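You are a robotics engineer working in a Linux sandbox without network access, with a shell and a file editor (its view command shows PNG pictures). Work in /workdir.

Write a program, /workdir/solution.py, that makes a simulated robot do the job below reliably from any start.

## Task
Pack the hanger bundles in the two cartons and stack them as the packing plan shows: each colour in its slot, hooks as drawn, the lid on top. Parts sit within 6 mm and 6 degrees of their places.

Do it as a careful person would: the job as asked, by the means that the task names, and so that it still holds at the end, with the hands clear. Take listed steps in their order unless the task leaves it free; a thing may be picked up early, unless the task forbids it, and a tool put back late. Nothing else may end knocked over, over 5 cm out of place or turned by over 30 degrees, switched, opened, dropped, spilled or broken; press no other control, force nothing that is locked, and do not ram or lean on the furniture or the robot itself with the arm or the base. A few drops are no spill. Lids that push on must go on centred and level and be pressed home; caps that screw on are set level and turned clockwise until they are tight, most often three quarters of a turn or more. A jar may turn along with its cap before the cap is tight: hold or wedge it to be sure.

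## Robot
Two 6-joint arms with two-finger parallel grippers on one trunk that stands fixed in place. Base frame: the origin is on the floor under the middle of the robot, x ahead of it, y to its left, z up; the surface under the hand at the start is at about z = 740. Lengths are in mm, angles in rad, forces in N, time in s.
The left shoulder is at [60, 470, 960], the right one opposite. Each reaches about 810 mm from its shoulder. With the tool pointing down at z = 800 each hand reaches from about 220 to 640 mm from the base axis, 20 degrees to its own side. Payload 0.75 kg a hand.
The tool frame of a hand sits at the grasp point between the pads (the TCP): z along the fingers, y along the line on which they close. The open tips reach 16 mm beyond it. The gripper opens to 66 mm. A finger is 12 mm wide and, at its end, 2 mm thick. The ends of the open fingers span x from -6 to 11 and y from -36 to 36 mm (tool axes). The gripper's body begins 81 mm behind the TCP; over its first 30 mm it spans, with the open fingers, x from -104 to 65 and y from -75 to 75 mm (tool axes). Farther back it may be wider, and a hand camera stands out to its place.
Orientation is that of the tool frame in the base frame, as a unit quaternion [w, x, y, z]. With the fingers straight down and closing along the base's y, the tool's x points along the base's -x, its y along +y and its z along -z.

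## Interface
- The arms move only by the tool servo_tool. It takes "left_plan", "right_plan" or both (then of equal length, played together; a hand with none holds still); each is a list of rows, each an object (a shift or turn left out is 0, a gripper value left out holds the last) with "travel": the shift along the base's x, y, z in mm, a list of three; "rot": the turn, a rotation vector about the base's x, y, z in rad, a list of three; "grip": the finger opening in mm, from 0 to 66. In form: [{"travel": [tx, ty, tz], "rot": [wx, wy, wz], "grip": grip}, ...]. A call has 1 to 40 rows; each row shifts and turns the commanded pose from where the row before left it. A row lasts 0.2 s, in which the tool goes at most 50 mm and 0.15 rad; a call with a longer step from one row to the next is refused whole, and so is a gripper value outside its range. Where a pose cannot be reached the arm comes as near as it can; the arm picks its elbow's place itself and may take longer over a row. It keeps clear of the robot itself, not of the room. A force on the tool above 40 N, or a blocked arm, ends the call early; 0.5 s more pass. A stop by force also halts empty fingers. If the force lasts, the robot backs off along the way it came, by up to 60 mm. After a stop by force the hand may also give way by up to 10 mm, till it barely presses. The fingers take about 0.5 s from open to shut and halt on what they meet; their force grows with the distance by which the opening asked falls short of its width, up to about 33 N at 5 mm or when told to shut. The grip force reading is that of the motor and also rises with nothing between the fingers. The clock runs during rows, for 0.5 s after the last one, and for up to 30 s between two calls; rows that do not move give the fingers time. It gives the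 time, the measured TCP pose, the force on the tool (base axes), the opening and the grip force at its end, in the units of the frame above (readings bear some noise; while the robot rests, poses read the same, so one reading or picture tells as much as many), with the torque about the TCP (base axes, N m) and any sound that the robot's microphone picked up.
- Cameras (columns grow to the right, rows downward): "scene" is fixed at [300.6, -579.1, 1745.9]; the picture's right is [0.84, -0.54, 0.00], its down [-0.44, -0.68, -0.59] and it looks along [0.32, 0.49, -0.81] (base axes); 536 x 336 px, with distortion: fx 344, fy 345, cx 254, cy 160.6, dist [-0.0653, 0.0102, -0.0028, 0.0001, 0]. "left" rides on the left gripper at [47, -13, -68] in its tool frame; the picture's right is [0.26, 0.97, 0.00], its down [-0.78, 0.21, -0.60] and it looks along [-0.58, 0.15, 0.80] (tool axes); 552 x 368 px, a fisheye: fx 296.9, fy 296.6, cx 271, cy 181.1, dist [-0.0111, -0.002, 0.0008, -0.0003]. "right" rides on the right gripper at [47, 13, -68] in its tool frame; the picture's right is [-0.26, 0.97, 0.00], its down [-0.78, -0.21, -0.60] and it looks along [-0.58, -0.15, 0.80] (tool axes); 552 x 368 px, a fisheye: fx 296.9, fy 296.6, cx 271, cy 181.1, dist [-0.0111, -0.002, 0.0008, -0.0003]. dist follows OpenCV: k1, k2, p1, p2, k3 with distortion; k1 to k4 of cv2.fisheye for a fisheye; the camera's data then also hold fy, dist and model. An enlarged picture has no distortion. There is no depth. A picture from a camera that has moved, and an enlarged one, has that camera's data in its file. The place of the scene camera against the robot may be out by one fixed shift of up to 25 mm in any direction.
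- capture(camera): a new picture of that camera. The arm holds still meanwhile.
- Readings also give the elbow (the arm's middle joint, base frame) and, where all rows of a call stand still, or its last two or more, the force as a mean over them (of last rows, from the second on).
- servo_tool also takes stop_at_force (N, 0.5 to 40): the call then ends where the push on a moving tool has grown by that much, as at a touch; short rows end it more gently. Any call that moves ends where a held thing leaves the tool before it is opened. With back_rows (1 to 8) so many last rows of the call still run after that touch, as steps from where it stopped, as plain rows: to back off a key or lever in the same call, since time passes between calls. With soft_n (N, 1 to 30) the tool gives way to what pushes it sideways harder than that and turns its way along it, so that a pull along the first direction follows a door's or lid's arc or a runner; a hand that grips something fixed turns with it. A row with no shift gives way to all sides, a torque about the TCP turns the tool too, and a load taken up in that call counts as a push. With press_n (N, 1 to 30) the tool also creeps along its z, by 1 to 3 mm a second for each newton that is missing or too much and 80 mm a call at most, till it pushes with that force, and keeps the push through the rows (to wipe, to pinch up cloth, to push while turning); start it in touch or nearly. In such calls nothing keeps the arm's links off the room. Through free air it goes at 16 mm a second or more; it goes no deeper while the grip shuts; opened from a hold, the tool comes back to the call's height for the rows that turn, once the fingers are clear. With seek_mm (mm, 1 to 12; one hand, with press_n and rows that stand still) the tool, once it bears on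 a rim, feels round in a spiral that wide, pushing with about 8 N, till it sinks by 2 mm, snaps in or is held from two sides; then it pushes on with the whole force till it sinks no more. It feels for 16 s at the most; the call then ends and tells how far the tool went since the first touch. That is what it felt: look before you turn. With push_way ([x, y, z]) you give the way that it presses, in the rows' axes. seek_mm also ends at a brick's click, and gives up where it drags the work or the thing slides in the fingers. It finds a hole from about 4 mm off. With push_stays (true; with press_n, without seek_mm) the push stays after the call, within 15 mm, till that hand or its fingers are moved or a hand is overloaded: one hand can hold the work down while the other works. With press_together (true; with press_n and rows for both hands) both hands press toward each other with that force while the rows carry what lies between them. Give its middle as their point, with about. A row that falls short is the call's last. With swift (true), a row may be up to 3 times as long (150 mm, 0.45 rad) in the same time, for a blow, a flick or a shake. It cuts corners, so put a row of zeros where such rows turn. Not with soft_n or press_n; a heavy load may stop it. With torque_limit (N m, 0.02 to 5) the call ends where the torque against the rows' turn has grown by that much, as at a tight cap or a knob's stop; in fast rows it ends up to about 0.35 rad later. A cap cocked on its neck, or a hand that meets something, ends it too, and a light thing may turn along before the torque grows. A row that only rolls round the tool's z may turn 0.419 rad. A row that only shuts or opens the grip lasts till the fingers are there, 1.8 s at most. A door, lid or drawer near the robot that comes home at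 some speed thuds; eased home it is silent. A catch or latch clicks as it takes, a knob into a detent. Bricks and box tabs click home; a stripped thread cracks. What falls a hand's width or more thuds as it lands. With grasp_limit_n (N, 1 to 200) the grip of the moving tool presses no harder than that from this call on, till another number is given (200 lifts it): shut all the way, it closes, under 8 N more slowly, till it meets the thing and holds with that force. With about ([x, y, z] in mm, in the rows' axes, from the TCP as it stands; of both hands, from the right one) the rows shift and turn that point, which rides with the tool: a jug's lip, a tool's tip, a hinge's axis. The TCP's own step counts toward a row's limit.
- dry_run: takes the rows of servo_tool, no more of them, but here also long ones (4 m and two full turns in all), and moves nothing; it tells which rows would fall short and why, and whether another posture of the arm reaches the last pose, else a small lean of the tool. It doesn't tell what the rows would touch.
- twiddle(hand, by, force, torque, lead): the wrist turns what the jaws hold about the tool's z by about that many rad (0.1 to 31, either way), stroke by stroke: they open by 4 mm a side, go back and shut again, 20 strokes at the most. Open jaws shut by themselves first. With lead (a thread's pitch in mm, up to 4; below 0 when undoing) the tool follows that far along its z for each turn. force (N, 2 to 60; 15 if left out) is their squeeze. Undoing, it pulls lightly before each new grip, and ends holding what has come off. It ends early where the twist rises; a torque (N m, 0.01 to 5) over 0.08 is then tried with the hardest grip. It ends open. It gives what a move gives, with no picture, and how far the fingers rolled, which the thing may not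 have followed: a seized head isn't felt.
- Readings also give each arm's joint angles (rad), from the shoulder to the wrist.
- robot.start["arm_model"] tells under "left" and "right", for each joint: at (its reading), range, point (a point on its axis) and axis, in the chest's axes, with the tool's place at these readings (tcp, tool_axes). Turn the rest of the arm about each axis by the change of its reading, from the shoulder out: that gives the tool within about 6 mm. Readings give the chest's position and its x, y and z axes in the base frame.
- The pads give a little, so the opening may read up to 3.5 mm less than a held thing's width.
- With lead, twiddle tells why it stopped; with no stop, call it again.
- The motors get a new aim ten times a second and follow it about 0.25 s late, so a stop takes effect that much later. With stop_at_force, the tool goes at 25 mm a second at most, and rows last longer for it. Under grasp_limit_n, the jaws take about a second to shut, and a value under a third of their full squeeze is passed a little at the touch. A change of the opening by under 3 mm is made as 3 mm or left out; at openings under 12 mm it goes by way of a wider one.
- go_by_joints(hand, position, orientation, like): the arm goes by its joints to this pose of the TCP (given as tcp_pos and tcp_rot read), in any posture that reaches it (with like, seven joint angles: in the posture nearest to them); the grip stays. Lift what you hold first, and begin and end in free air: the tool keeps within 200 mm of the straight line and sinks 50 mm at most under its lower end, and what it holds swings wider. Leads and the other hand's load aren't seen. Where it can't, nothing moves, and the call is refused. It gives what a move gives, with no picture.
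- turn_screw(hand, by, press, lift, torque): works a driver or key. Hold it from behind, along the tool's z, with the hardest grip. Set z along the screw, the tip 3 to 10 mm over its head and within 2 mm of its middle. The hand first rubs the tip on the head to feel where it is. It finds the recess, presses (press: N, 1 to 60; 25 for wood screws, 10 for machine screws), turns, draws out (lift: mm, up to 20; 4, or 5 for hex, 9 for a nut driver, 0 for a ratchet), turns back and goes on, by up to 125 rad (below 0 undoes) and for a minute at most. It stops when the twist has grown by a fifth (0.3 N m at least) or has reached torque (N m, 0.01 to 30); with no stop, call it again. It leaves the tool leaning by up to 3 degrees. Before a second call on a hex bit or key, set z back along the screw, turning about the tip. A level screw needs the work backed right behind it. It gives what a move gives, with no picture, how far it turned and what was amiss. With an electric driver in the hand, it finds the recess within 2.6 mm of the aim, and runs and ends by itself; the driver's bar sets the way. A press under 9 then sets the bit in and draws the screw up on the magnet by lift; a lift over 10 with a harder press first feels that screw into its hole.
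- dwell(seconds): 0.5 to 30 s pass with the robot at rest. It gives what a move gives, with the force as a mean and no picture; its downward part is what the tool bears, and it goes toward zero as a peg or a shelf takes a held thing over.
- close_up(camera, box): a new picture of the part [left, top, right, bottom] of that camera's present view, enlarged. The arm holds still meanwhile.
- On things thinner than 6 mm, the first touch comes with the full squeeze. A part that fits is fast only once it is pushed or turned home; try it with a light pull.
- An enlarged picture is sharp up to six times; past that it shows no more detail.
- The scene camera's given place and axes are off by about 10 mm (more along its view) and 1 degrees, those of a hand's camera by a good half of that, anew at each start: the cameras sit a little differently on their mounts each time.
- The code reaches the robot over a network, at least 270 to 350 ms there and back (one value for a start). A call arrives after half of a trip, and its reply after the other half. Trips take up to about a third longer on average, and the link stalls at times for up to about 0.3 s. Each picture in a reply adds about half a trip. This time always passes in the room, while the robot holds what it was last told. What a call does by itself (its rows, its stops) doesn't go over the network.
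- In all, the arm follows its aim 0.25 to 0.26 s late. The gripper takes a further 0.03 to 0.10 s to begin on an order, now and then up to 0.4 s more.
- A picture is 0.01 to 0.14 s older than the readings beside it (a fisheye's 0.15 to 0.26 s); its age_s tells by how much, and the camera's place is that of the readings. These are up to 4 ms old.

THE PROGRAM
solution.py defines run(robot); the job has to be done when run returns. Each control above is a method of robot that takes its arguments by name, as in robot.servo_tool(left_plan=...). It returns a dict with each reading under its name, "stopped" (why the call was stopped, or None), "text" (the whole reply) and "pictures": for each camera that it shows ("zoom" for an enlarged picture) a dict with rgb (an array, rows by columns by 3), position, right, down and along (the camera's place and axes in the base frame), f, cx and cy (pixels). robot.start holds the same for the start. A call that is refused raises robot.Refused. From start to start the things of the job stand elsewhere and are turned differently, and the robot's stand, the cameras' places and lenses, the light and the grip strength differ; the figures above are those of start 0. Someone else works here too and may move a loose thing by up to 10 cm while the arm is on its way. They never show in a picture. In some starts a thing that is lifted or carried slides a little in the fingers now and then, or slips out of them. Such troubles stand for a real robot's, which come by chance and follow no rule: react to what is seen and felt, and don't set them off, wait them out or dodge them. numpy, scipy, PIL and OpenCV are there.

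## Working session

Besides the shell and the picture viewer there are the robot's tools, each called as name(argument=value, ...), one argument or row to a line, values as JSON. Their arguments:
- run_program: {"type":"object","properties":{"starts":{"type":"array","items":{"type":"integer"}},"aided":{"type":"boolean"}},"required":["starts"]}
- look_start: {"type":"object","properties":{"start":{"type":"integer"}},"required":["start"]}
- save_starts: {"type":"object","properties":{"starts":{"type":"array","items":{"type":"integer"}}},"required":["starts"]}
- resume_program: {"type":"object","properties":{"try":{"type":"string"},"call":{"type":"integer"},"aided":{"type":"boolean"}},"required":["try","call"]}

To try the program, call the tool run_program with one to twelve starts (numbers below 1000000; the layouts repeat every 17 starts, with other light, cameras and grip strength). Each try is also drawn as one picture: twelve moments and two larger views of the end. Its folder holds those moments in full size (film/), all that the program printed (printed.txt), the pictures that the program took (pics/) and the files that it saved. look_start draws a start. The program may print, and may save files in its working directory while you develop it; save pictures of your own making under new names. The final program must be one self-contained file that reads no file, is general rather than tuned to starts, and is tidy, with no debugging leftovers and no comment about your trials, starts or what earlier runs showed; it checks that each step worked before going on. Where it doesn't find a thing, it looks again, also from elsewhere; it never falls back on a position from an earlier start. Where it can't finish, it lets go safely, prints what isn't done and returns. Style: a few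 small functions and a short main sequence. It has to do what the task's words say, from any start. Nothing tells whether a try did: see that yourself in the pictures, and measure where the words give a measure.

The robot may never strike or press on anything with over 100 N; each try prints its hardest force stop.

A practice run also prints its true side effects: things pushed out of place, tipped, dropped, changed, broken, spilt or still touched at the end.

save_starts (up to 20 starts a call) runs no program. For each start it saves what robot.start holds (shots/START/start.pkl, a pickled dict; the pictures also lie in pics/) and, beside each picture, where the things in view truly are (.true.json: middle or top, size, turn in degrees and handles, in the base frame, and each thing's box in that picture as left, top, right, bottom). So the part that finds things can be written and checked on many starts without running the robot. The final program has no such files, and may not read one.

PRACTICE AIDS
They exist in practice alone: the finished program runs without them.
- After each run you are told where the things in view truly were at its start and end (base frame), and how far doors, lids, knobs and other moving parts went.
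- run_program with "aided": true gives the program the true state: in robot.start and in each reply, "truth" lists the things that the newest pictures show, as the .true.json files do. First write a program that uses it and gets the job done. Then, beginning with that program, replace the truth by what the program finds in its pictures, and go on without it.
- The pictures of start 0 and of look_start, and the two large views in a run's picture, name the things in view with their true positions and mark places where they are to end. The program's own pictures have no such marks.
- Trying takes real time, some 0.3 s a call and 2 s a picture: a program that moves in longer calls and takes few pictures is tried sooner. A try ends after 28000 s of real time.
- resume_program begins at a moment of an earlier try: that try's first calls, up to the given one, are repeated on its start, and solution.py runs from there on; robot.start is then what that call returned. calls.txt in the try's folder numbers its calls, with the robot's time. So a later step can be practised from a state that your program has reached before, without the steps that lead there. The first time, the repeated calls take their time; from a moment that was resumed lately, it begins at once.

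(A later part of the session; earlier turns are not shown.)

```bash
cd /workdir && cat src/60_planning.py; cat devlog.py e6.py lg.sh show.py build.py
```

```text
# ------------------------------------------------------------------ planning

FIXED = [box((-400, 1300), (-1200, 1200), (0, TABLE)), box((-400, 185), (-650, 650), (0, 835)),
         box((-400, -40), (-150, 150), (0, 1600)), box((-40, 135), (400, 540), (0, 1010)),
         box((-40, 135), (-540, -400), (0, 1010))]
UNKNOWN = box((200, 1000), (-650, 650), (TABLE, 900))
BODY_POINTS = surface(FOREARM, 45), surface(HAND, 28), surface(FINGERS, 28)
JOINT_MM = np.array([450, 450, 350, 130, 190, 110])
MARGIN, STEP_COST = 15, 3
DROP = 38  # a bundle this far over its seat is between the teeth, with the fingers above its neighbours
SET_DOWN = spread(3, 3, .6, .15, .15, 1.5)


class Thing:
    """Something that rides on a base: a place of its own, an arm or another thing."""

    def __init__(self, name, shape, base=None, offset=np.eye(4), colour=None):
        self.name, self.shape, self.base, self.offset, self.colour, self.misses = name, shape, base, offset, colour, 0

    def pose(self):
        return self.base.pose() @ self.offset

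    def centre(self):
        return (self.pose() @ self.shape.hull[0])[:3, 3]

    def model(self, T=np.eye(4)):
        return self.shape.placed(T, COLOURS.get(self.colour, LIGHT))

    def rest_on(self, base, T):
        self.base, self.offset = base, inv(base.pose()) @ T

    def rides(self, *others):
        return self in others or isinstance(self.base, Thing) and self.base.rides(*others)


class Station:
    """Where a thing rests on a base, how far above that it is let go and is just clear, and where it comes in."""

    def __init__(self, base, rest=np.eye(4), drop=0, hover=12, aside=0):
        self.base, self.rest, self.aside = base, rest, aside
        self.ways = raised(rest, [drop, hover, hover]) @ move(Y, [0, 0, aside])

    def poses(self):
        return self.base.pose() @ self.ways


def on_table(x, y, yaw):
    return Station(Place(pose(x, y, TABLE, yaw), SET_DOWN))


def on_carton(carton, height, yaw=0):
    return Station(carton, pose(z=height, yaw=yaw), -1, CARTON_HIGH - height + 5)


def in_carton(carton, slot, entry):
    rest = pose(0, (3 - slot) * SLOT_PITCH, FLOOR)
    return Station(carton, rest, DROP, TOOTH_TIPS - FLOOR + 9, (slot - entry) * SLOT_PITCH)


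def in_rack(rack, slot, turn):
    return Station(rack, slot @ move(RZ, turn), -3, RACK_TIPS - RACK_FLOOR + 9)


def body_points(arm, q):
    """Points on the forearm, the hand and the fingers."""
    frames = arm.frames(q)
    return [apply(frames[..., link, :, :], points) for link, points in zip((9, 14, 14), BODY_POINTS)]


def reach_costs(arms, shape, ways, grasps):
    """Strain of each arm and grasp over the poses of stations."""
    tools = ways[..., None, :, :] @ grasps
    tools = np.concatenate([tools, tools[..., :1, :, :, :] @ shape.back], -4)
    return np.concatenate([strain(arm.solve(tools)).max(-2) for arm in arms], -1)


def route(arm, start, goal, obstacles, load=None, hold=np.eye(4), rounds=1):
    """Joint waypoints around the obstacles that keep a load upright, or None."""
    def clearance(q):
        points = body_points(arm, q) + ([apply(arm.tool(q) @ hold, load.points)] if load else [])
        return gaps(np.concatenate(points, -2), obstacles).min(-1)

    def allowed(q):
        near_ends = norm((q[:, None] - ends) * JOINT_MM) / 5 + end_gaps - 3
        level = (arm.tool(q) @ hold)[:, 2, 2] > (least_level if load else -2)
        return level & (clearance(q) > np.minimum(near_ends.min(1), MARGIN))

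    ends = np.array([start, goal])
    end_gaps, least_level = clearance(ends), min(.92, (arm.tool(start) @ hold)[2, 2] - .02)
    for width in (0,) + (50, 90, 140) * rounds:
        count = 3 * width
        T = arm.tool(start + np.clip(RANDOM.uniform(-.2, 1.2, (count, 1)), 0, 1) * (goal - start)) @ hold
        shift = RANDOM.normal([0, 0, width], width, (count, 3))
        T[:, :3, :3] = pose(yaw=RANDOM.normal(0, width / 150, count) + (yaw_of(T) if load else 0))[:, :3, :3] @ (
            np.eye(3) if load else T[:, :3, :3])
        T[:, :3, 3] += shift
        nodes = arm.solve(T @ inv(hold))
        nodes = nodes[within_reach(nodes)]
        path = shortest_way(np.vstack([ends, nodes[allowed(nodes)]]), allowed)
        if path is not None:
            return path


def shortest_way(nodes, allowed):
    """From node 0 to node 1 by straight joint moves, each checked only when it is wanted."""
    lengths, checked = norm((nodes[:, None] - nodes) * JOINT_MM) + 40, set()
    for _ in range(150):
        after = dijkstra(lengths, indices=1, return_predecessors=True)[1]
        if after[0] < 0:
            return None
        way = [0]
        while way[-1] != 1:
            i, j = way[-1], after[way[-1]]
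            if (i, j) not in checked and not allowed(np.linspace(nodes[i], nodes[j], int(lengths[i, j] / 16))).all():
                lengths[i, j] = lengths[j, i] = np.inf
                break
            checked.add((i, j))
            way.append(j)
        else:
            return nodes[way[1:]]


class Planner:
    """Chooses grasps, ways and places for the arms among the things."""

    def __init__(self, arms):
        self.arms, self.stock, self.missing, self.table = arms, [], [], None
        arms[0].other, arms[1].other = arms[::-1]

    @property
    def things(self):
        return [thing for thing in self.stock if not thing.rides(*self.missing)]

    def hulls(self, *without):
        """Boxes around the things, and around where the missing ones may be."""
        known = [thing.pose() @ thing.shape.hull for thing in self.things if not thing.rides(*without)]
        vague = [thing.pose() @ grown(thing.shape.hull[0], (100, 100, 0)) if thing.base else UNKNOWN for thing in self.missing]
        return np.vstack([FIXED, *known, np.reshape(vague, (-1, 4, 4))])

    def obstacles(self, arm, *without):
        return np.vstack([self.hulls(*without), arm.other.boxes()])

    def room(self, thing, spots):
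        """How clear of the others and how far inside the known table a thing would stand at (x, y, yaw)."""
        foot = surface(thing.shape.hull[:1] @ np.diag([1, 1, 1e-3, 1]), 48)
        foot = np.unique(foot[abs(apply(inv(thing.shape.hull[0]), foot)).max(1) > .99] * [1, 1, 0], axis=0)
        points = apply(pose(spots[:, 0], spots[:, 1], TABLE + 25, spots[:, 2]), foot)
        inside = np.minimum(points[..., :2] - self.table[0], self.table[1] - points[..., :2]).min((1, 2))
        return gaps(points, self.hulls(thing)).min(1), inside

    def stops(self, thing):
        """Free places on the table or in the racks at which a thing can be taken anew."""
        if thing.shape is BUNDLE:
            slots = [in_rack(rack, slot, turn) for rack in self.things if rack.shape is RACK for slot in RACK_SLOTS for turn in TURNS]
            taken = np.array([other.pose() @ BUNDLE.hull[0] for other in self.things if other.shape is BUNDLE and other is not thing])
            return [slot for slot in slots if gaps(apply(slot.poses()[0], BUNDLE.feet), taken).min() > 10]
        spots, best = RANDOM.uniform([*self.table[0], -np.pi], [*self.table[1], np.pi], (900, 3)), np.full(900, -np.inf)
        for step in np.geomspace(40, 3, 30):
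            tried = RANDOM.normal(spots, [step, step, step / 150])
            room = np.minimum(*(self.room(thing, tried) - np.c_[[MARGIN, -10]]))
            better = (room > best) & (best < 0)
            spots[better], best[better] = tried[better], room[better]
        x, y, z = thing.pose()[:3, 3]
        return [on_table(*spot) for spot in [*spots[best > 0][:250]] + [(x, y, yaw_of(thing.pose()))] * int(z < TABLE + 5)]

    def stack_spot(self, lower, upper, lid, tiers):
        """The (x, y, yaw) at which the stack is easiest to build."""
        spots = np.mgrid[self.table[0, 0] + 60:740:22, -450:450:15, -np.pi:np.pi:np.pi / 12].reshape(3, -1).T
        for step in (1, .4, .15):
            clear, inside = self.room(lower, spots)
            usable = (clear > 7) & (inside > -40)
            spots, costs = spots[usable], ((25 - clear) / 14) ** 2 + (np.minimum(inside, 0) / 22) ** 2
            costs = costs[usable] + sum(self.tier_costs(spots, NESTED * i, bundles) for i, bundles in enumerate(tiers))
            costs += self.top_costs(spots, CARTON_HIGH, upper) + self.top_costs(spots, NESTED + CARTON_HIGH, lid)
            if not np.isfinite(costs).any():
                raise Trouble('no place for the stack')
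            best = spots[np.argsort(costs)[:10]]
            spots = np.vstack([best, best.repeat(40, 0) + RANDOM.normal(0, step * np.array([12, 10, .1]), (400, 3))])
        return best[0]

    def tier_costs(self, spots, height, bundles):
        ways = pose(0, [[-3 * SLOT_PITCH], [3 * SLOT_PITCH]], [TOOTH_TIPS + 8, CARTON_HIGH + MARGIN + 3])
        tools = pose(spots[:, 0], spots[:, 1], TABLE + height, spots[:, 2])[:, None, None] @ ways
        costs = np.concatenate([strain(arm.solve(tools[..., None, :, :] @ BUNDLE.grasps)) for arm in self.arms], -1)
        put = np.maximum(costs[:, :, 0].max(1), costs[:, :, 1].min(1)) + np.tile(BUNDLE.effort, 2)
        ways = np.array([self.open_way(bundle, Station(bundle)).poses() for bundle in bundles])
        take, turned = (reach_costs(self.arms, BUNDLE, ways @ move(RZ, turn), BUNDLE.grasps) for turn in (0, np.pi))
        by_a_stop = STEP_COST + (put + np.minimum(take, turned).min(0)).min(1)
        return np.minimum((put + take[:, None]).min(2), by_a_stop).mean(0)

    def top_costs(self, spots, height, thing):
        """High where a thing would have to change hands on its way to the stack."""
        tools = pose(spots[:, 0], spots[:, 1], TABLE + height, spots[:, 2])[:, None] @ np.unique(thing.shape.squared, axis=0)
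        costs = [strain(arm.solve(tools)).min(1) + strain(arm.solve(thing.pose() @ thing.shape.grasps)).min() for arm in self.arms]
        return np.minimum(np.min(costs, 0), 2 * STEP_COST)

    def open_way(self, thing, station):
        """Raise a station's last pose until the thing is above all low things near it."""
        others = self.hulls(thing)
        others = others[others[:, 2, 3] + abs(others[:, 2, :3]).sum(1) < (station.base.pose() @ station.rest)[2, 3] + 145]
        for _ in range(40):
            T = station.poses()[2]
            if T[2, 3] > TABLE + 2 * MARGIN and gaps(apply(T, thing.shape.points), others).min() > MARGIN + 1:
                break
            station.ways[2] = raised(station.ways[2], 4)
        return station

    def fits(self, arm, thing, grasp, station):
        """Whether the arm has room to hold a thing at a station and to come and go."""
        ways = station.poses()
        q = arm.solve(np.vstack([ways @ grasp, [ways[0] @ grasp @ thing.shape.back]]))
        forearm, hand, fingers = body_points(arm, q)
        others = self.hulls(thing)
        return (abs(np.diff(q[[3, 0, 1, 2]], axis=0)).max() < 1.2
                and gaps(np.hstack([forearm, hand]), others).min() > 2
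                and gaps(hand[0], ways[0] @ thing.shape.hull).min() > 2
                and (thing.shape is BUNDLE or gaps(fingers, others).min() > 2))

    def first_move(self, thing, goals, stops):
        """The first arm and grasp, and all stations, of the moves that bring a thing to a goal; or None."""
        shape, stations = thing.shape, [self.open_way(thing, s) for s in (Station(thing), *goals, *stops)]
        holds = [(arm, grasp) for arm in self.arms for grasp in shape.grasps]
        ways = np.array([station.poses() for station in stations])
        costs = reach_costs(self.arms, shape, ways, shape.grasps)
        costs[1:] = np.maximum(costs[1:], reach_costs(self.arms, shape, ways[1:], shape.squared))
        detours = norm(ways[:, 0, :2, 3] - ways[0, 0, :2, 3]) / 800 + [abs(station.aside) / 80 for station in stations]
        costs, checked = costs + detours[:, None], set()
        while chain := cheapest_chain(costs, np.tile(shape.effort, 2) + STEP_COST, len(goals)):
            for s, g in chain:
                if (s, g) not in checked and not self.fits(holds[g][0], thing, holds[g][1], stations[s]):
                    costs[s, g] = np.inf
                    break
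                checked.add((s, g))
            else:
                s, g = chain[1]
                arm, grasp = holds[g]
                if route(arm, *arm.solve(ways[[0, s], 2] @ grasp), self.hulls(thing), shape, inv(grasp)) is not None:
                    return arm, grasp, [stations[0]] + [stations[s] for s, g in chain[1::2]]
                costs[0, g] = np.inf

    def next_move(self, thing, goals, stops):
        """A thing with its first move or, if it has none, a bundle that can clear a slot for it by changing racks."""
        if found := self.first_move(thing, goals, stops):
            return thing, *found
        for other in sorted(self.things, key=lambda other: norm(other.centre())):
            if other.shape is BUNDLE and other.base is thing.base:
                if found := self.first_move(other, [stop for stop in self.stops(other) if stop.base is not thing.base], []):
                    return other, *found
        raise Trouble(f'no way to move the {thing.name}')


def cheapest_chain(costs, effort, goals):
    """(station, grasp) at both ends of each move from station 0 to one of the goals that follow it."""
    to_go = np.full(len(costs), np.inf)
    to_go[1:goals + 1] = 0
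    for _ in range(4):
        holding = (costs + to_go[:, None]).min(0) + effort
        to_go = np.minimum(to_go, (costs + holding).min(1))
    chain, s = [], 0
    while 0 < to_go[s] < np.inf:
        g = np.argmin(costs[s] + holding)
        chain.append((s, g))
        s = np.argmin(costs[:, g] + to_go)
        chain.append((s, g))
    return chain
import time,traceback,os
from rec import Recorder
from lay import layout
np.set_printoptions(precision=1,suppress=True,linewidth=190)
def tpose(t): return pose(t['centre'][0],t['centre'][1],t['centre'][2]-t['size'][2]/2,t['yaw']*DEG)
def xyz(T): return np.r_[T[:3,3],Rotation.from_matrix(T[:3,:3]).as_euler('ZYX',degrees=True)]
def tw(v): return np.r_[v[:3],v[3:]/DEG]
def sh(v): return '['+' '.join(f'{x:.1f}' for x in v)+']'
MID={BUNDLE:63.5,CARTON:76,LID:25}
_Fit=Fit
class Fit(_Fit):
    last=None
    def __init__(s,*a,**k): _Fit.__init__(s,*a,**k); Fit.last=s
class Logged(Scene):
    tag='survey'; focus=None; ready=False
    def __init__(s,robot):
        s.r=Recorder(robot); s.f=open('log.txt','w'); s.o=''; s.t0=time.process_time(); Scene.__init__(s,s.r)
        L=layout(int(os.getcwd().split('start')[-1])%17); s.L=L; s.true_racks=[]
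        for sg in(1,-1):
            b=sorted([t for t in L if 'bundle' in t['name'] and t['centre'][1]*sg>0],key=lambda t:t['centre'][0])
            c=np.array([t['centre'] for t in b]); idx=[0,1,2,3,4,5,6] if len(b)==7 else [0,2,3,4,5,6] if norm(c[1]-c[0])>40 else [0,1,2,3,4,6]
            s.true_racks.append(np.polyfit(np.array(idx)-3,c[:,:2],1)[1])
    def say(s,t): print(f"{s.r.n:3d} {s.r.clock:4.0f}",t,file=s.f,flush=True)
    def gauge(s):
        a=np.array(sorted([r.pose()[:2,3] for r in s.racks],key=lambda p:-p[1])); b=np.array(s.true_racks)
        ang=lambda p:np.arctan2(*(p[0]-p[1])[::-1]); return pose(*b.mean(0),0,ang(b)-ang(a))@pose(*-a.mean(0))
    def true(s,thing,L=None):
        if 'truth' not in s.r.last and not L: return None,''
        T=s.gauge()@thing.pose(); c=apply(T,[(0,0,MID[thing.shape])])[0]
        key=thing.colour or {'lower':'yellow','upper':'green'}.get(thing.name.split()[0],'lid')
        L=[t for t in L or s.r.last['truth'] if key in t['name']]
        if not L: return None,'unlisted'
        t=min(L,key=lambda t:norm(np.array(t['centre'])-c)); e=T[:3,:3].T@(np.array(t['centre'])-c); dy=wrap(t['yaw']*DEG-yaw_of(T))/DEG
        if thing.shape is LID: dy=(dy+90)%180-90
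        if key=='white' and norm(e)>45: return None,'unlisted?'
        z=apply(T,thing.shape.feet)[:,2]; s.err=e,dy
        return t,f"err {sh(e)} yaw {dy:.1f} tilt {t['tilt']}/{np.degrees(np.arccos(min(1,T[2,2]))):.1f} low {t['foot_top_z'][0]:.0f}/{z.min():.0f}"
    def sight(s,view,thing,*a):
        ok=Scene.sight(s,view,thing,*a); f=Fit.last
        if (f.count>=25 and (not s.ready or thing in (s.focus or ()))) or a or (not ok and thing.misses and len(f.edges)>80): s.o+=f" {'+' if ok else '-'}{thing.name[:3]} {f.share:.2f}/{f.count}"+'!'*(thing.misses*(not a))
        if a: s.say(f'    try {thing.name} {xyz(thing.pose())[:4]} {s.o}'); s.o=''
        return ok
    def study(s,view):
        s.o+=f' |{view.eye.name[0]}'; Scene.study(s,view); a=view.eye; hand=a in s.arms
        if s.focus: s.o+=' v'+sh([s.survey.vagueness(t.base,t.shape.feet) for t in s.focus])
        elif not s.ready or s.missing: s.say(f'   {s.o}'); s.o=''
        s.r.note('view',s.tag,a.name,view.pose(),hand and a.tool(),hand and a.mount(),hand and a.width,getattr(s,'subject',None),[(t.name,t.pose()) for t in s.things],s.gauge() if s.ready else None); return view
    def lose(s,t):
        s.say(f'!!! lose {t.name}'); Scene.lose(s,t)
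    def measure(s,arm,precision,*things):
        s.focus=things; s.o=''; old=[t.pose() for t in things]
        try: Scene.measure(s,arm,precision,*things)
        finally:
            s.say(f'  {s.tag}{s.o}'); s.o=''; s.focus=None
            for t,T in zip(things,old): s.say(f'      {t.name[:5]} moved {sh(tw(log(inv(T)@t.pose())))} {s.true(t)[1]}')
    def take_stock(s):
        plan=Scene.take_stock(s); s.ready=True; worst=0; bad=0
        for t in s.things:
            if t.shape in MID:
                u,o=s.true(t,s.L)
                if u and not(t.colour=='white' and norm(s.err[0])>20):
                    worst=max(worst,norm(s.err[0]))
                    if norm(s.err[0])>3 or abs(s.err[1])>2: s.say(f'BAD {t.name} {o}'); bad+=1
        ok=plan==[['blue','blue','pink','white','white','gold','gold'],['white','blue','gold','gold','pink','pink','white']]
        s.say(f"SURVEY views {list(s.views_taken.values())} worst {worst:.1f} bad {bad} plan {ok} hooks {dict(s.votes['hooks'])} cpu {time.process_time()-s.t0:.0f}"); return plan
    def first_move(s,thing,goals,stops):
        found=Scene.first_move(s,thing,goals,stops)
        if not found: return s.say(f'!! no way for {thing.name}')
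        arm,g,sts=found; st=sts[1]; w=st.poses(); s.subject=s.things.index(thing)
        s.say(f"{thing.name}: {arm.name} tilt {np.degrees(np.arccos(-g[2,2])):.0f} roll {np.arcsin(g[2,1])/DEG:.0f} at {g[:2,3].round()} from {xyz(thing.pose())[:2].round()} -> {'GOAL' if st in goals else 'stop'} {xyz(w[0])[:4].round()} aside {st.aside:.0f}")
        return arm,g,sts

_Grip=Grip
class Grip(_Grip):
    out=''
    def kept(g,view):
        ok=_Grip.kept(g,view); Grip.out+=f" {'' if ok else '!'}"+'/'.join(f'{100*a@b:.0f}' for a,b in zip(g.pattern,g.stripes(view)))+(f'(w{view.eye.width})' if abs(view.eye.width-g.width)>.25 else ''); return ok
SPOIL=0
class LoggedPacker(Packer):
    count=0
    def locate(p,arm,thing,precision): p.scene.tag={1.3:'before',1.5:'near',2.5:'held'}[precision]; Packer.locate(p,arm,thing,precision)
    def put(p,arm,thing,station): p.scene.tag='over'; p.tries=0; Packer.put(p,arm,thing,station)
    def steady(p,arm,thing):
        s=p.scene; was=p.located; ok=Packer.steady(p,arm,thing)
        if thing.shape is BUNDLE:
            s.r.note('grip',thing.colour,arm.name,arm.mount(),thing.offset,arm.width,s.true(thing)[1])
            if was and not ok: s.say(f'  !! SLID{Grip.out} {s.true(thing)[1]}'); Grip.out=''
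        return ok
    def insert(p,arm,thing,bottom,hover,top):
        s=p.scene; p.tries+=1; p.count+=p.tries==1
        if thing.shape is BUNDLE: s.say(f'  over w {arm.width} {s.true(thing)[1]}')
        if SPOIL and thing.shape is BUNDLE and p.tries==1 and p.count%SPOIL==0:
            D=pose(0,RANDOM.choice([-1.6,1.6]),0,RANDOM.choice([-1.3,1.3])*DEG); bottom,hover=(T@thing.offset@D@inv(thing.offset) for T in(bottom,hover)); s.say('  spoilt')
        ok=Packer.insert(p,arm,thing,bottom,hover,top)
        if not ok or Grip.out: s.say(f"  {'in' if ok else '!! NOT IN'}{Grip.out}"); Grip.out=''
        return ok
    def lower(p,arm,thing,hover,rest,stage):
        s=p.scene; e0=apply(inv(hover@thing.offset)@thing.pose(),thing.shape.feet)-thing.shape.feet
        try: ok=Packer.lower(p,arm,thing,hover,rest,stage)
        except Trouble as t: s.say(f'  !! {t}'); raise
        e=log(inv(rest@thing.offset)@thing.pose())
        if stage<30 or not ok or abs(e[2])>5: s.say(f"  {'down' if ok else '!! STANDS'}{stage} from {sh(abs(e0).max(0))} to {sh(tw(e))} w {arm.width} f {s.r.last[arm.name+'_force']} {s.true(thing)[1]}")
        return ok
    def release(p,arm,thing,station):
        Packer.release(p,arm,thing,station)
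        if p.holds(arm,thing): p.scene.say(f'  !! HANGS w {arm.width} {p.scene.true(thing)[1]}')
    def wiggle(p,arm,thing,hover,*a):
        s=p.scene; T=Packer.wiggle(p,arm,thing,hover,*a); s.say(f"  wiggled{a} to {sh(tw(log(inv(T@thing.offset)@thing.pose())))} f {s.r.last[arm.name+'_force']} {s.true(thing)[1]}"); return T
    def leave(p,arm,thing,station):
        s=p.scene; s.tag='after'; n=s.r.n; Packer.leave(p,arm,thing,station)
        if thing.shape is BUNDLE: s.say(f'  after {s.r.n-n} calls {s.true(thing)[1]}')
    def put_aside(p,arm,thing): p.scene.say(f'!!! ASIDE {sys.exc_info()[1]} {p.scene.true(thing)[1]}'); Packer.put_aside(p,arm,thing)
    def let_go(p): p.scene.say(f'!!! RECOVER {sys.exc_info()[1]} widths {[a.width for a in p.scene.arms]}'); Packer.let_go(p)
import sys; sys.path.insert(0,'/workdir')
exec(open('/workdir/devlog.py').read())
def run(robot):
    s=Logged(robot); p=LoggedPacker(s)
    try: do_job(s,p,[0]*4); s.park(*s.arms); s.say('DONE'); print('done')
    except Exception as e: s.say(f'TROUBLE {traceback.format_exc()}'); print('TROUBLE',e)
    s.r.capture(camera='scene')
#!/bin/bash
# lg.sh run from to : compact log
awk -v a=${2:-0} -v b=${3:-99999} '$1+0>=a && $1+0<=b' $1/log.txt | sed 's/ at \[.*-> / /; s/  */ /g; s/ aside 0//; s/ roll 0//' | cut -c1-${4:-190}
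"""show.py run n1 n2 ... : montage of the pictures taken at these call numbers (as in log.txt)"""
import sys,rec; from montage import montage
d=sys.argv[1]; ns=[int(a) for a in sys.argv[2:] if a[0]!='-']; L=rec.load(d); F=[]
if '-r' in sys.argv: ns=range(ns[0],ns[1]+1)
for n,name,kw,r in L:
    if n in ns and name in('capture','close_up'): F.append((n,list(r['pictures'].values())[0]['file']))
montage([f for n,f in F],min(3,len(F)),'v/a.png',1 if len(F)<7 else .85,[n for n,f in F]); print([n for n,f in F])
import sys,glob
parts=sorted(glob.glob('/workdir/src/[0-9]*.py'))
s=''.join(open(p).read() for p in parts)
open('/workdir/core.py','w').write(s)
for t in sys.argv[1:]: s+='\n\n'+open(t).read()
open('/workdir/solution.py','w').write(s)
```

```bash
cd /workdir && export OMP_NUM_THREADS=1 && ./lg.sh runs/021_start41 1490 1600 | head -50; python3 show.py runs/021_start41 1536 1552 -r
```

```text
1490 2791 over |r +upp 0.99/99 v[1.2]
1490 2791 upper moved [0.0 -0.3 0.0 -0.0 0.0 -0.1] err [-0.6 0.5 0.4] yaw -0.3 tilt 0/0.1 low 884/883
1490 2791 TRIAL sway 1.5 err 0.0
1490 2791 over w 13.9 err [-2.4 0.8 0.8] yaw -0.4 tilt 0/0.1 low 1053/1054
1494 2803 wiggled(1.5,) to [0.9 0.9 -2.4 -0.0 -0.4 -0.2] f [-5.2, -4.9, -3.9] err [-2.1 0.5 0.4] yaw -0.1 tilt 1/0.4 low 941/941
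1495 2804 down19 from [0.9 1.2 3.0] to [-0.2 -0.2 2.4 0.1 0.0 0.1] w 13.9 f [3.3, 1.7, 1.7] err [-3.1 0.2 -0.4] yaw -0.4 tilt 0/0.2 low 936/937
1496 2804 in 90/74 93/93 95/82
1499 2808 over |r +upp 0.98/100 v[1.2]
1499 2808 upper moved [-0.0 -0.2 0.1 0.0 0.0 -0.1] err [-0.6 0.7 0.4] yaw -0.2 tilt 0/0.1 low 884/883
1499 2808 TRIAL sway 2.5 err 1.5
1499 2808 over w 13.9 err [-2.8 0.4 -0.2] yaw -0.0 tilt 0/0.2 low 1052/1052
1508 2827 wiggled(2.5,) to [-0.5 0.9 -1.0 -0.1 -0.2 -0.1] f [-3.5, -2.7, -3.9] err [-1.6 0.4 -0.0] yaw -0.1 tilt 0/0.2 low 942/943
1509 2828 down19 from [0.5 1.0 1.3] to [0.5 0.1 0.3 0.2 0.0 0.0] w 13.9 f [5.3, 3.6, 1.3] err [-2.1 0.3 -0.3] yaw -0.2 tilt 0/0.3 low 934/935
1510 2828 in 89/80 91/93 94/81
1513 2831 over |r +upp 1.00/100 v[1.2]
1513 2831 upper moved [0.0 0.6 0.1 0.0 0.0 0.0] err [-0.6 0.1 0.3] yaw -0.2 tilt 0/0.1 low 884/884
1513 2831 TRIAL sway 1.5 err 0.0
1513 2831 over w 13.9 err [-1.8 0.4 -0.4] yaw 0.0 tilt 0/0.2 low 1052/1053
1517 2844 wiggled(1.5,) to [-0.1 0.1 -1.8 -0.0 0.1 -0.2] f [4.6, 2.7, 1.9] err [-2.8 0.3 -0.4] yaw -0.0 tilt 0/0.1 low 942/943
1518 2845 down19 from [0.1 0.4 1.9] to [-0.2 -0.1 1.4 -0.1 -0.0 -0.3] w 13.9 f [2.1, 1.7, 1.9] err [-2.6 0.4 0.5] yaw 0.0 tilt 0/0.0 low 935/936
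1519 2845 in 88/78 90/91 95/81
1522 2848 over |r +upp 0.99/100 v[1.2]
1522 2848 upper moved [-0.1 -0.2 -0.1 0.0 -0.0 0.1] err [-0.5 0.3 0.3] yaw -0.3 tilt 0/0.1 low 884/884
1522 2848 TRIAL sway 2.5 err 1.5
1522 2848 over w 13.9 err [-2.8 0.1 0.2] yaw -0.2 tilt 0/0.3 low 1052/1053
1526 2861 wiggled(2.5,) to [-0.1 0.2 -1.9 0.1 -0.2 -0.0] f [4.3, 2.3, -1.3] err [-2.3 0.1 -0.1] yaw -0.3 tilt 1/0.3 low 941/942
1527 2862 down19 from [0.1 0.2 2.2] to [0.6 -0.7 -1.2 0.0 -0.2 0.2] w 13.9 f [9.4, 5.6, 0.3] err [-2.0 0.6 0.1] yaw -0.5 tilt 0/0.2 low 932/933
1528 2862 in 88/78 92/91 95/78
1531 2866 over |r +upp 0.99/100 v[1.2]
1531 2866 upper moved [0.2 0.3 -0.0 -0.0 -0.0 -0.0] err [-0.7 0.0 0.3] yaw -0.3 tilt 0/0.1 low 884/884
1531 2866 over w 13.9 err [-2.5 0.0 0.2] yaw -0.2 tilt 0/0.1 low 1055/1056
1535 2878 wiggled(2,) to [-0.6 0.1 -2.1 -0.1 -0.1 0.0] f [0.7, 1.2, -2.4] err [-2.3 0.0 0.1] yaw -0.3 tilt 0/0.1 low 941/942
1536 2879 down19 from [0.6 0.1 2.3] to [-0.1 0.5 2.2 0.2 -0.1 -0.1] w 13.9 f [4.8, 2.0, 2.6] err [-1.9 -0.3 -0.2] yaw -0.2 tilt 0/0.3 low 935/937
1537 2879 in 89/74 92/90 97/82
1552 2923 !!! RECOVER the white bundle is not in its slot widths [65.8, 0.0]
1553 2924 !!! lose white bundle
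1555 2928 |s
1556 2928 white bundle: right tilt 51 GOAL [ 616. -158. 935. -165.]
1560 2940 !!! ASIDE the white bundle is not in the hand unlisted?
1560 2940 !!! RECOVER the white bundle is not in the hand widths [65.8, 0.0]
1562 2943 !!! lose white bundle
1564 2947 |s |s
1565 2947 white bundle: right tilt 51 GOAL [ 616. -158. 935. -165.]
1569 2958 !!! ASIDE the white bundle is not in the hand unlisted?
1569 2958 !!! RECOVER the white bundle is not in the hand widths [65.8, 0.0]
1571 2962 !!! lose white bundle
1573 2966 |s |s
1574 2966 white bundle: right tilt 51 GOAL [ 616. -158. 935. -165.]
1578 2977 !!! ASIDE the white bundle is not in the hand unlisted?
1578 2977 !!! RECOVER the white bundle is not in the hand widths [65.8, 0.0]
[1537, 1542, 1543, 1545, 1547, 1549, 1551]
```

View /workdir/v/a.png

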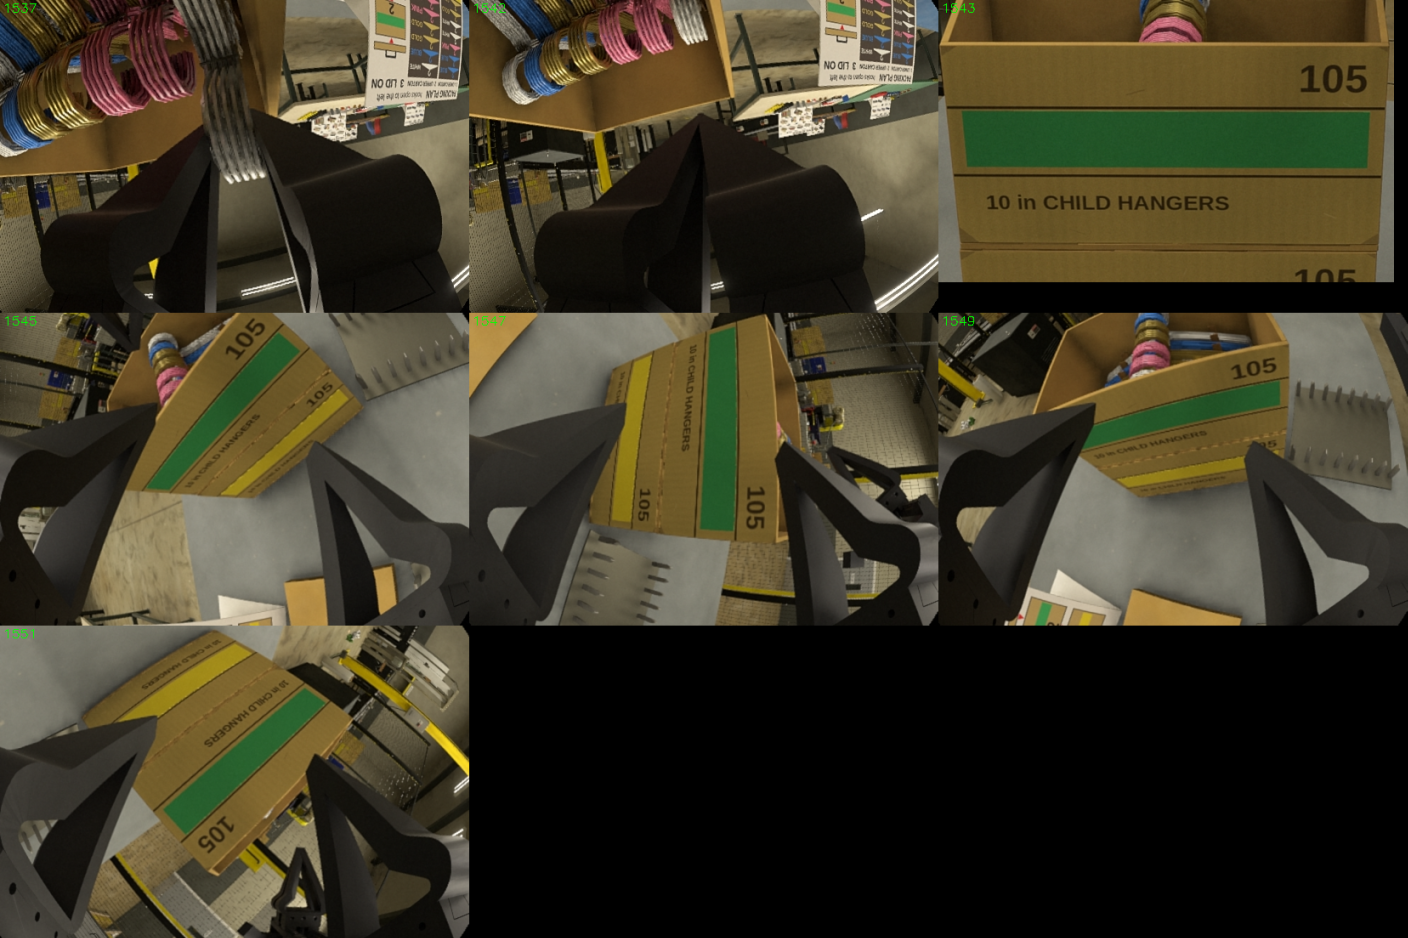

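```bash
cd /workdir; grep -h "after [0-9]* calls" runs/019_*/log.txt runs/021_*/log.txt | awk '{print $4}' | sort -n | uniq -c
```

```text
Table axis aligned 1300x800, front edge x=200/250/300. Card foot 420 wide (A3?), >=20 behind lid, overlaps y-range of cartons in 7/13 -> detect it as a Shape.
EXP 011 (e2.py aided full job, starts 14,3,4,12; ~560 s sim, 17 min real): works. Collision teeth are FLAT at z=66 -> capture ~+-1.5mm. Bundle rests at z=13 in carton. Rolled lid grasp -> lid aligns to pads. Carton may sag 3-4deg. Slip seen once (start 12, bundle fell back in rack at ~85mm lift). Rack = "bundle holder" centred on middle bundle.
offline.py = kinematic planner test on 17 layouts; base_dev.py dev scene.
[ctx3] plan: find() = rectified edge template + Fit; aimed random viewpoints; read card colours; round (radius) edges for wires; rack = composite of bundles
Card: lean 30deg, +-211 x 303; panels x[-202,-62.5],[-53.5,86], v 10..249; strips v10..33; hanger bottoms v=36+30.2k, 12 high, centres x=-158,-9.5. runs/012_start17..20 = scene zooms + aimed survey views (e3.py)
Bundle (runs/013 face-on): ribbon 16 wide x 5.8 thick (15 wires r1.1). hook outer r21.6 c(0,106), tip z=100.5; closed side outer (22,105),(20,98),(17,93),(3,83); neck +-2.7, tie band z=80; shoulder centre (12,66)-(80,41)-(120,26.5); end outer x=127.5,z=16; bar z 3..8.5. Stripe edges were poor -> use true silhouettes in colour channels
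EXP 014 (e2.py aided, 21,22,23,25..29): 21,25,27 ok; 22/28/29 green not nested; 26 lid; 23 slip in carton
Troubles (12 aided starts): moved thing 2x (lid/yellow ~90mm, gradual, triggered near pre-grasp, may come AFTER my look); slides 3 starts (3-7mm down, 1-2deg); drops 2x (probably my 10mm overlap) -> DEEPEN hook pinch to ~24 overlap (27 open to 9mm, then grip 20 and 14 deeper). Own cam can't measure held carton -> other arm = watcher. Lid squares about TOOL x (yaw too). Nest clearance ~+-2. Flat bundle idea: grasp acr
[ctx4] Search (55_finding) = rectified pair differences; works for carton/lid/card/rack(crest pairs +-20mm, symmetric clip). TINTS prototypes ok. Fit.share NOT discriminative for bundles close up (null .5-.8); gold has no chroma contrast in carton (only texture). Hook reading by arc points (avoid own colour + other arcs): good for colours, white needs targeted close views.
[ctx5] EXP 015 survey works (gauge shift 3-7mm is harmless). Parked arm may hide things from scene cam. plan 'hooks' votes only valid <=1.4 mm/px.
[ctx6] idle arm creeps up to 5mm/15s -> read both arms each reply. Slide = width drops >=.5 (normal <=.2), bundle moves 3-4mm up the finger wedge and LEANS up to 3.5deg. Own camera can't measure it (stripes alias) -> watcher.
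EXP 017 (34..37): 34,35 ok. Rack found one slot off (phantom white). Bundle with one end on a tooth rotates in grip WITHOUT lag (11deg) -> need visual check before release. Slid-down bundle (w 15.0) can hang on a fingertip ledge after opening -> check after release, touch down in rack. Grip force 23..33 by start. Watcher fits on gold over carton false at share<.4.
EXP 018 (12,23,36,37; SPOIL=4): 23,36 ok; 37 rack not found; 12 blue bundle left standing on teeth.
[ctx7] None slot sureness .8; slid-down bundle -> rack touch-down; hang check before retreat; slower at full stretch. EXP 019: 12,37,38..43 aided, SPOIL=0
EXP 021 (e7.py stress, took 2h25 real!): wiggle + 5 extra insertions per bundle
     65 2
     13 3
     65 5
     16 6
     10 9
```

```bash
cd /workdir && export OMP_NUM_THREADS=1 && cat t55.py | head -60; python3 t55.py 2>&1 | tail -60 | cut -c1-220
```

```text
import re,glob,sys,numpy as np,pickle
from collections import defaultdict
np.set_printoptions(precision=1,suppress=True,linewidth=200)
rows=[]
for d in sorted(glob.glob(sys.argv[1] if len(sys.argv)>1 else 'runs/021_*')):
    L=open(d+'/log.txt').read().split('\n'); cur=None; e=0; goal=False
    for i,l in enumerate(L):
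        if re.search(r'^ *\d+ +\d+ [a-z]',l) and '->' in l: goal='bundle' in l and 'GOAL' in l; who=' '.join(l.split(':')[1].split()[:3])+' '+l.split()[2]
        if 'ASIDE' in l: goal=False
        if m:=re.search(r'TRIAL sway (\S+) err (\S+)',l): e=float(m[2])
        if m:=re.search(r'over w .*tilt (\d+)/(\S+) low (\d+)/(\d+)',l): t0=int(m[3])-int(m[4])
        if (m:=re.search(r'wiggled\((.*?),?\) to \[(.*?)\] f \[(.*?)\] (.*)',l)) and goal:
            k=re.search(r'(down19|STANDS19) from \[(.*?)\] to \[(.*?)\] w (\S+) f \[(.*?)\](.*)',L[i+1]); tr=lambda s:re.search(r'err \[(.*?)\] yaw (\S+) tilt (\d+)/(\S+) low (\d+)/(\d+)',s)
            if k and tr(k[6]) and tr(m[4]):
                a,b=tr(m[4]),tr(k[6])
                rows.append(dict(d=d,n=int(L[i+1].split()[0]),sway=float(m[1] or 2),e=e,who=who,w=np.array(m[2].split(),float),b=np.array(k[3].split(),float),stands=k[1][0]=='S',tw=int(a[3]),tb=int(b[3]),lw=int(a[5])-int(a[6])-t0,lb=int(b[5])-int(b[6])-t0,eb=np.array(b[1].split(),float),res=L[i+2][9:].strip()[:60]))
            e=0
pickle.dump(rows,open('/tmp/rows.pkl','wb'))
C=defaultdict(lambda:[0,0,0])
for r in rows:
    r['bad']=r['stands'] or r['lb']<-4; c=C[r['sway'],abs(r['e'])]; c[0]+=1; c[1]+=r['bad']; c[2]+=(not r['bad']) and not r['res'].startswith('in')
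for k in sorted(C): print(k,C[k])
G=np.array([[r['w'][2],r['b'][2],r['b'][2]-r['w'][2]] for r in rows if not r['bad']]); print(G.mean(0),G.std(0),np.sort(G,0)[-6:].T)
if '-v' in sys.argv:
  for r in rows:
    if r['bad'] or not r['res'].startswith('in'): print(r['d'][-2:],r['n'],r['who'],r['sway'],r['e'],'lag',r['w'][2],r['b'][2],'tilt',r['tw'],r['tb'],'low',r['lw'],r['lb'],'BAD'*r['bad'],r['res'][:42])
(1.5, 0.0) [60, 9, 0]
(1.5, 1.5) [94, 18, 8]
(2.0, 0) [63, 8, 2]
(2.5, 0.0) [55, 6, 2]
(2.5, 1.5) [102, 16, 10]
[-0.   0.4  0.4] [2.1 1.7 3.1] [[3.5 3.7 3.8 3.8 4.2 6.7]
 [3.8 4.  4.2 4.3 4.4 4.9]
 [6.4 6.6 7.8 7.8 8.  8.4]]
```

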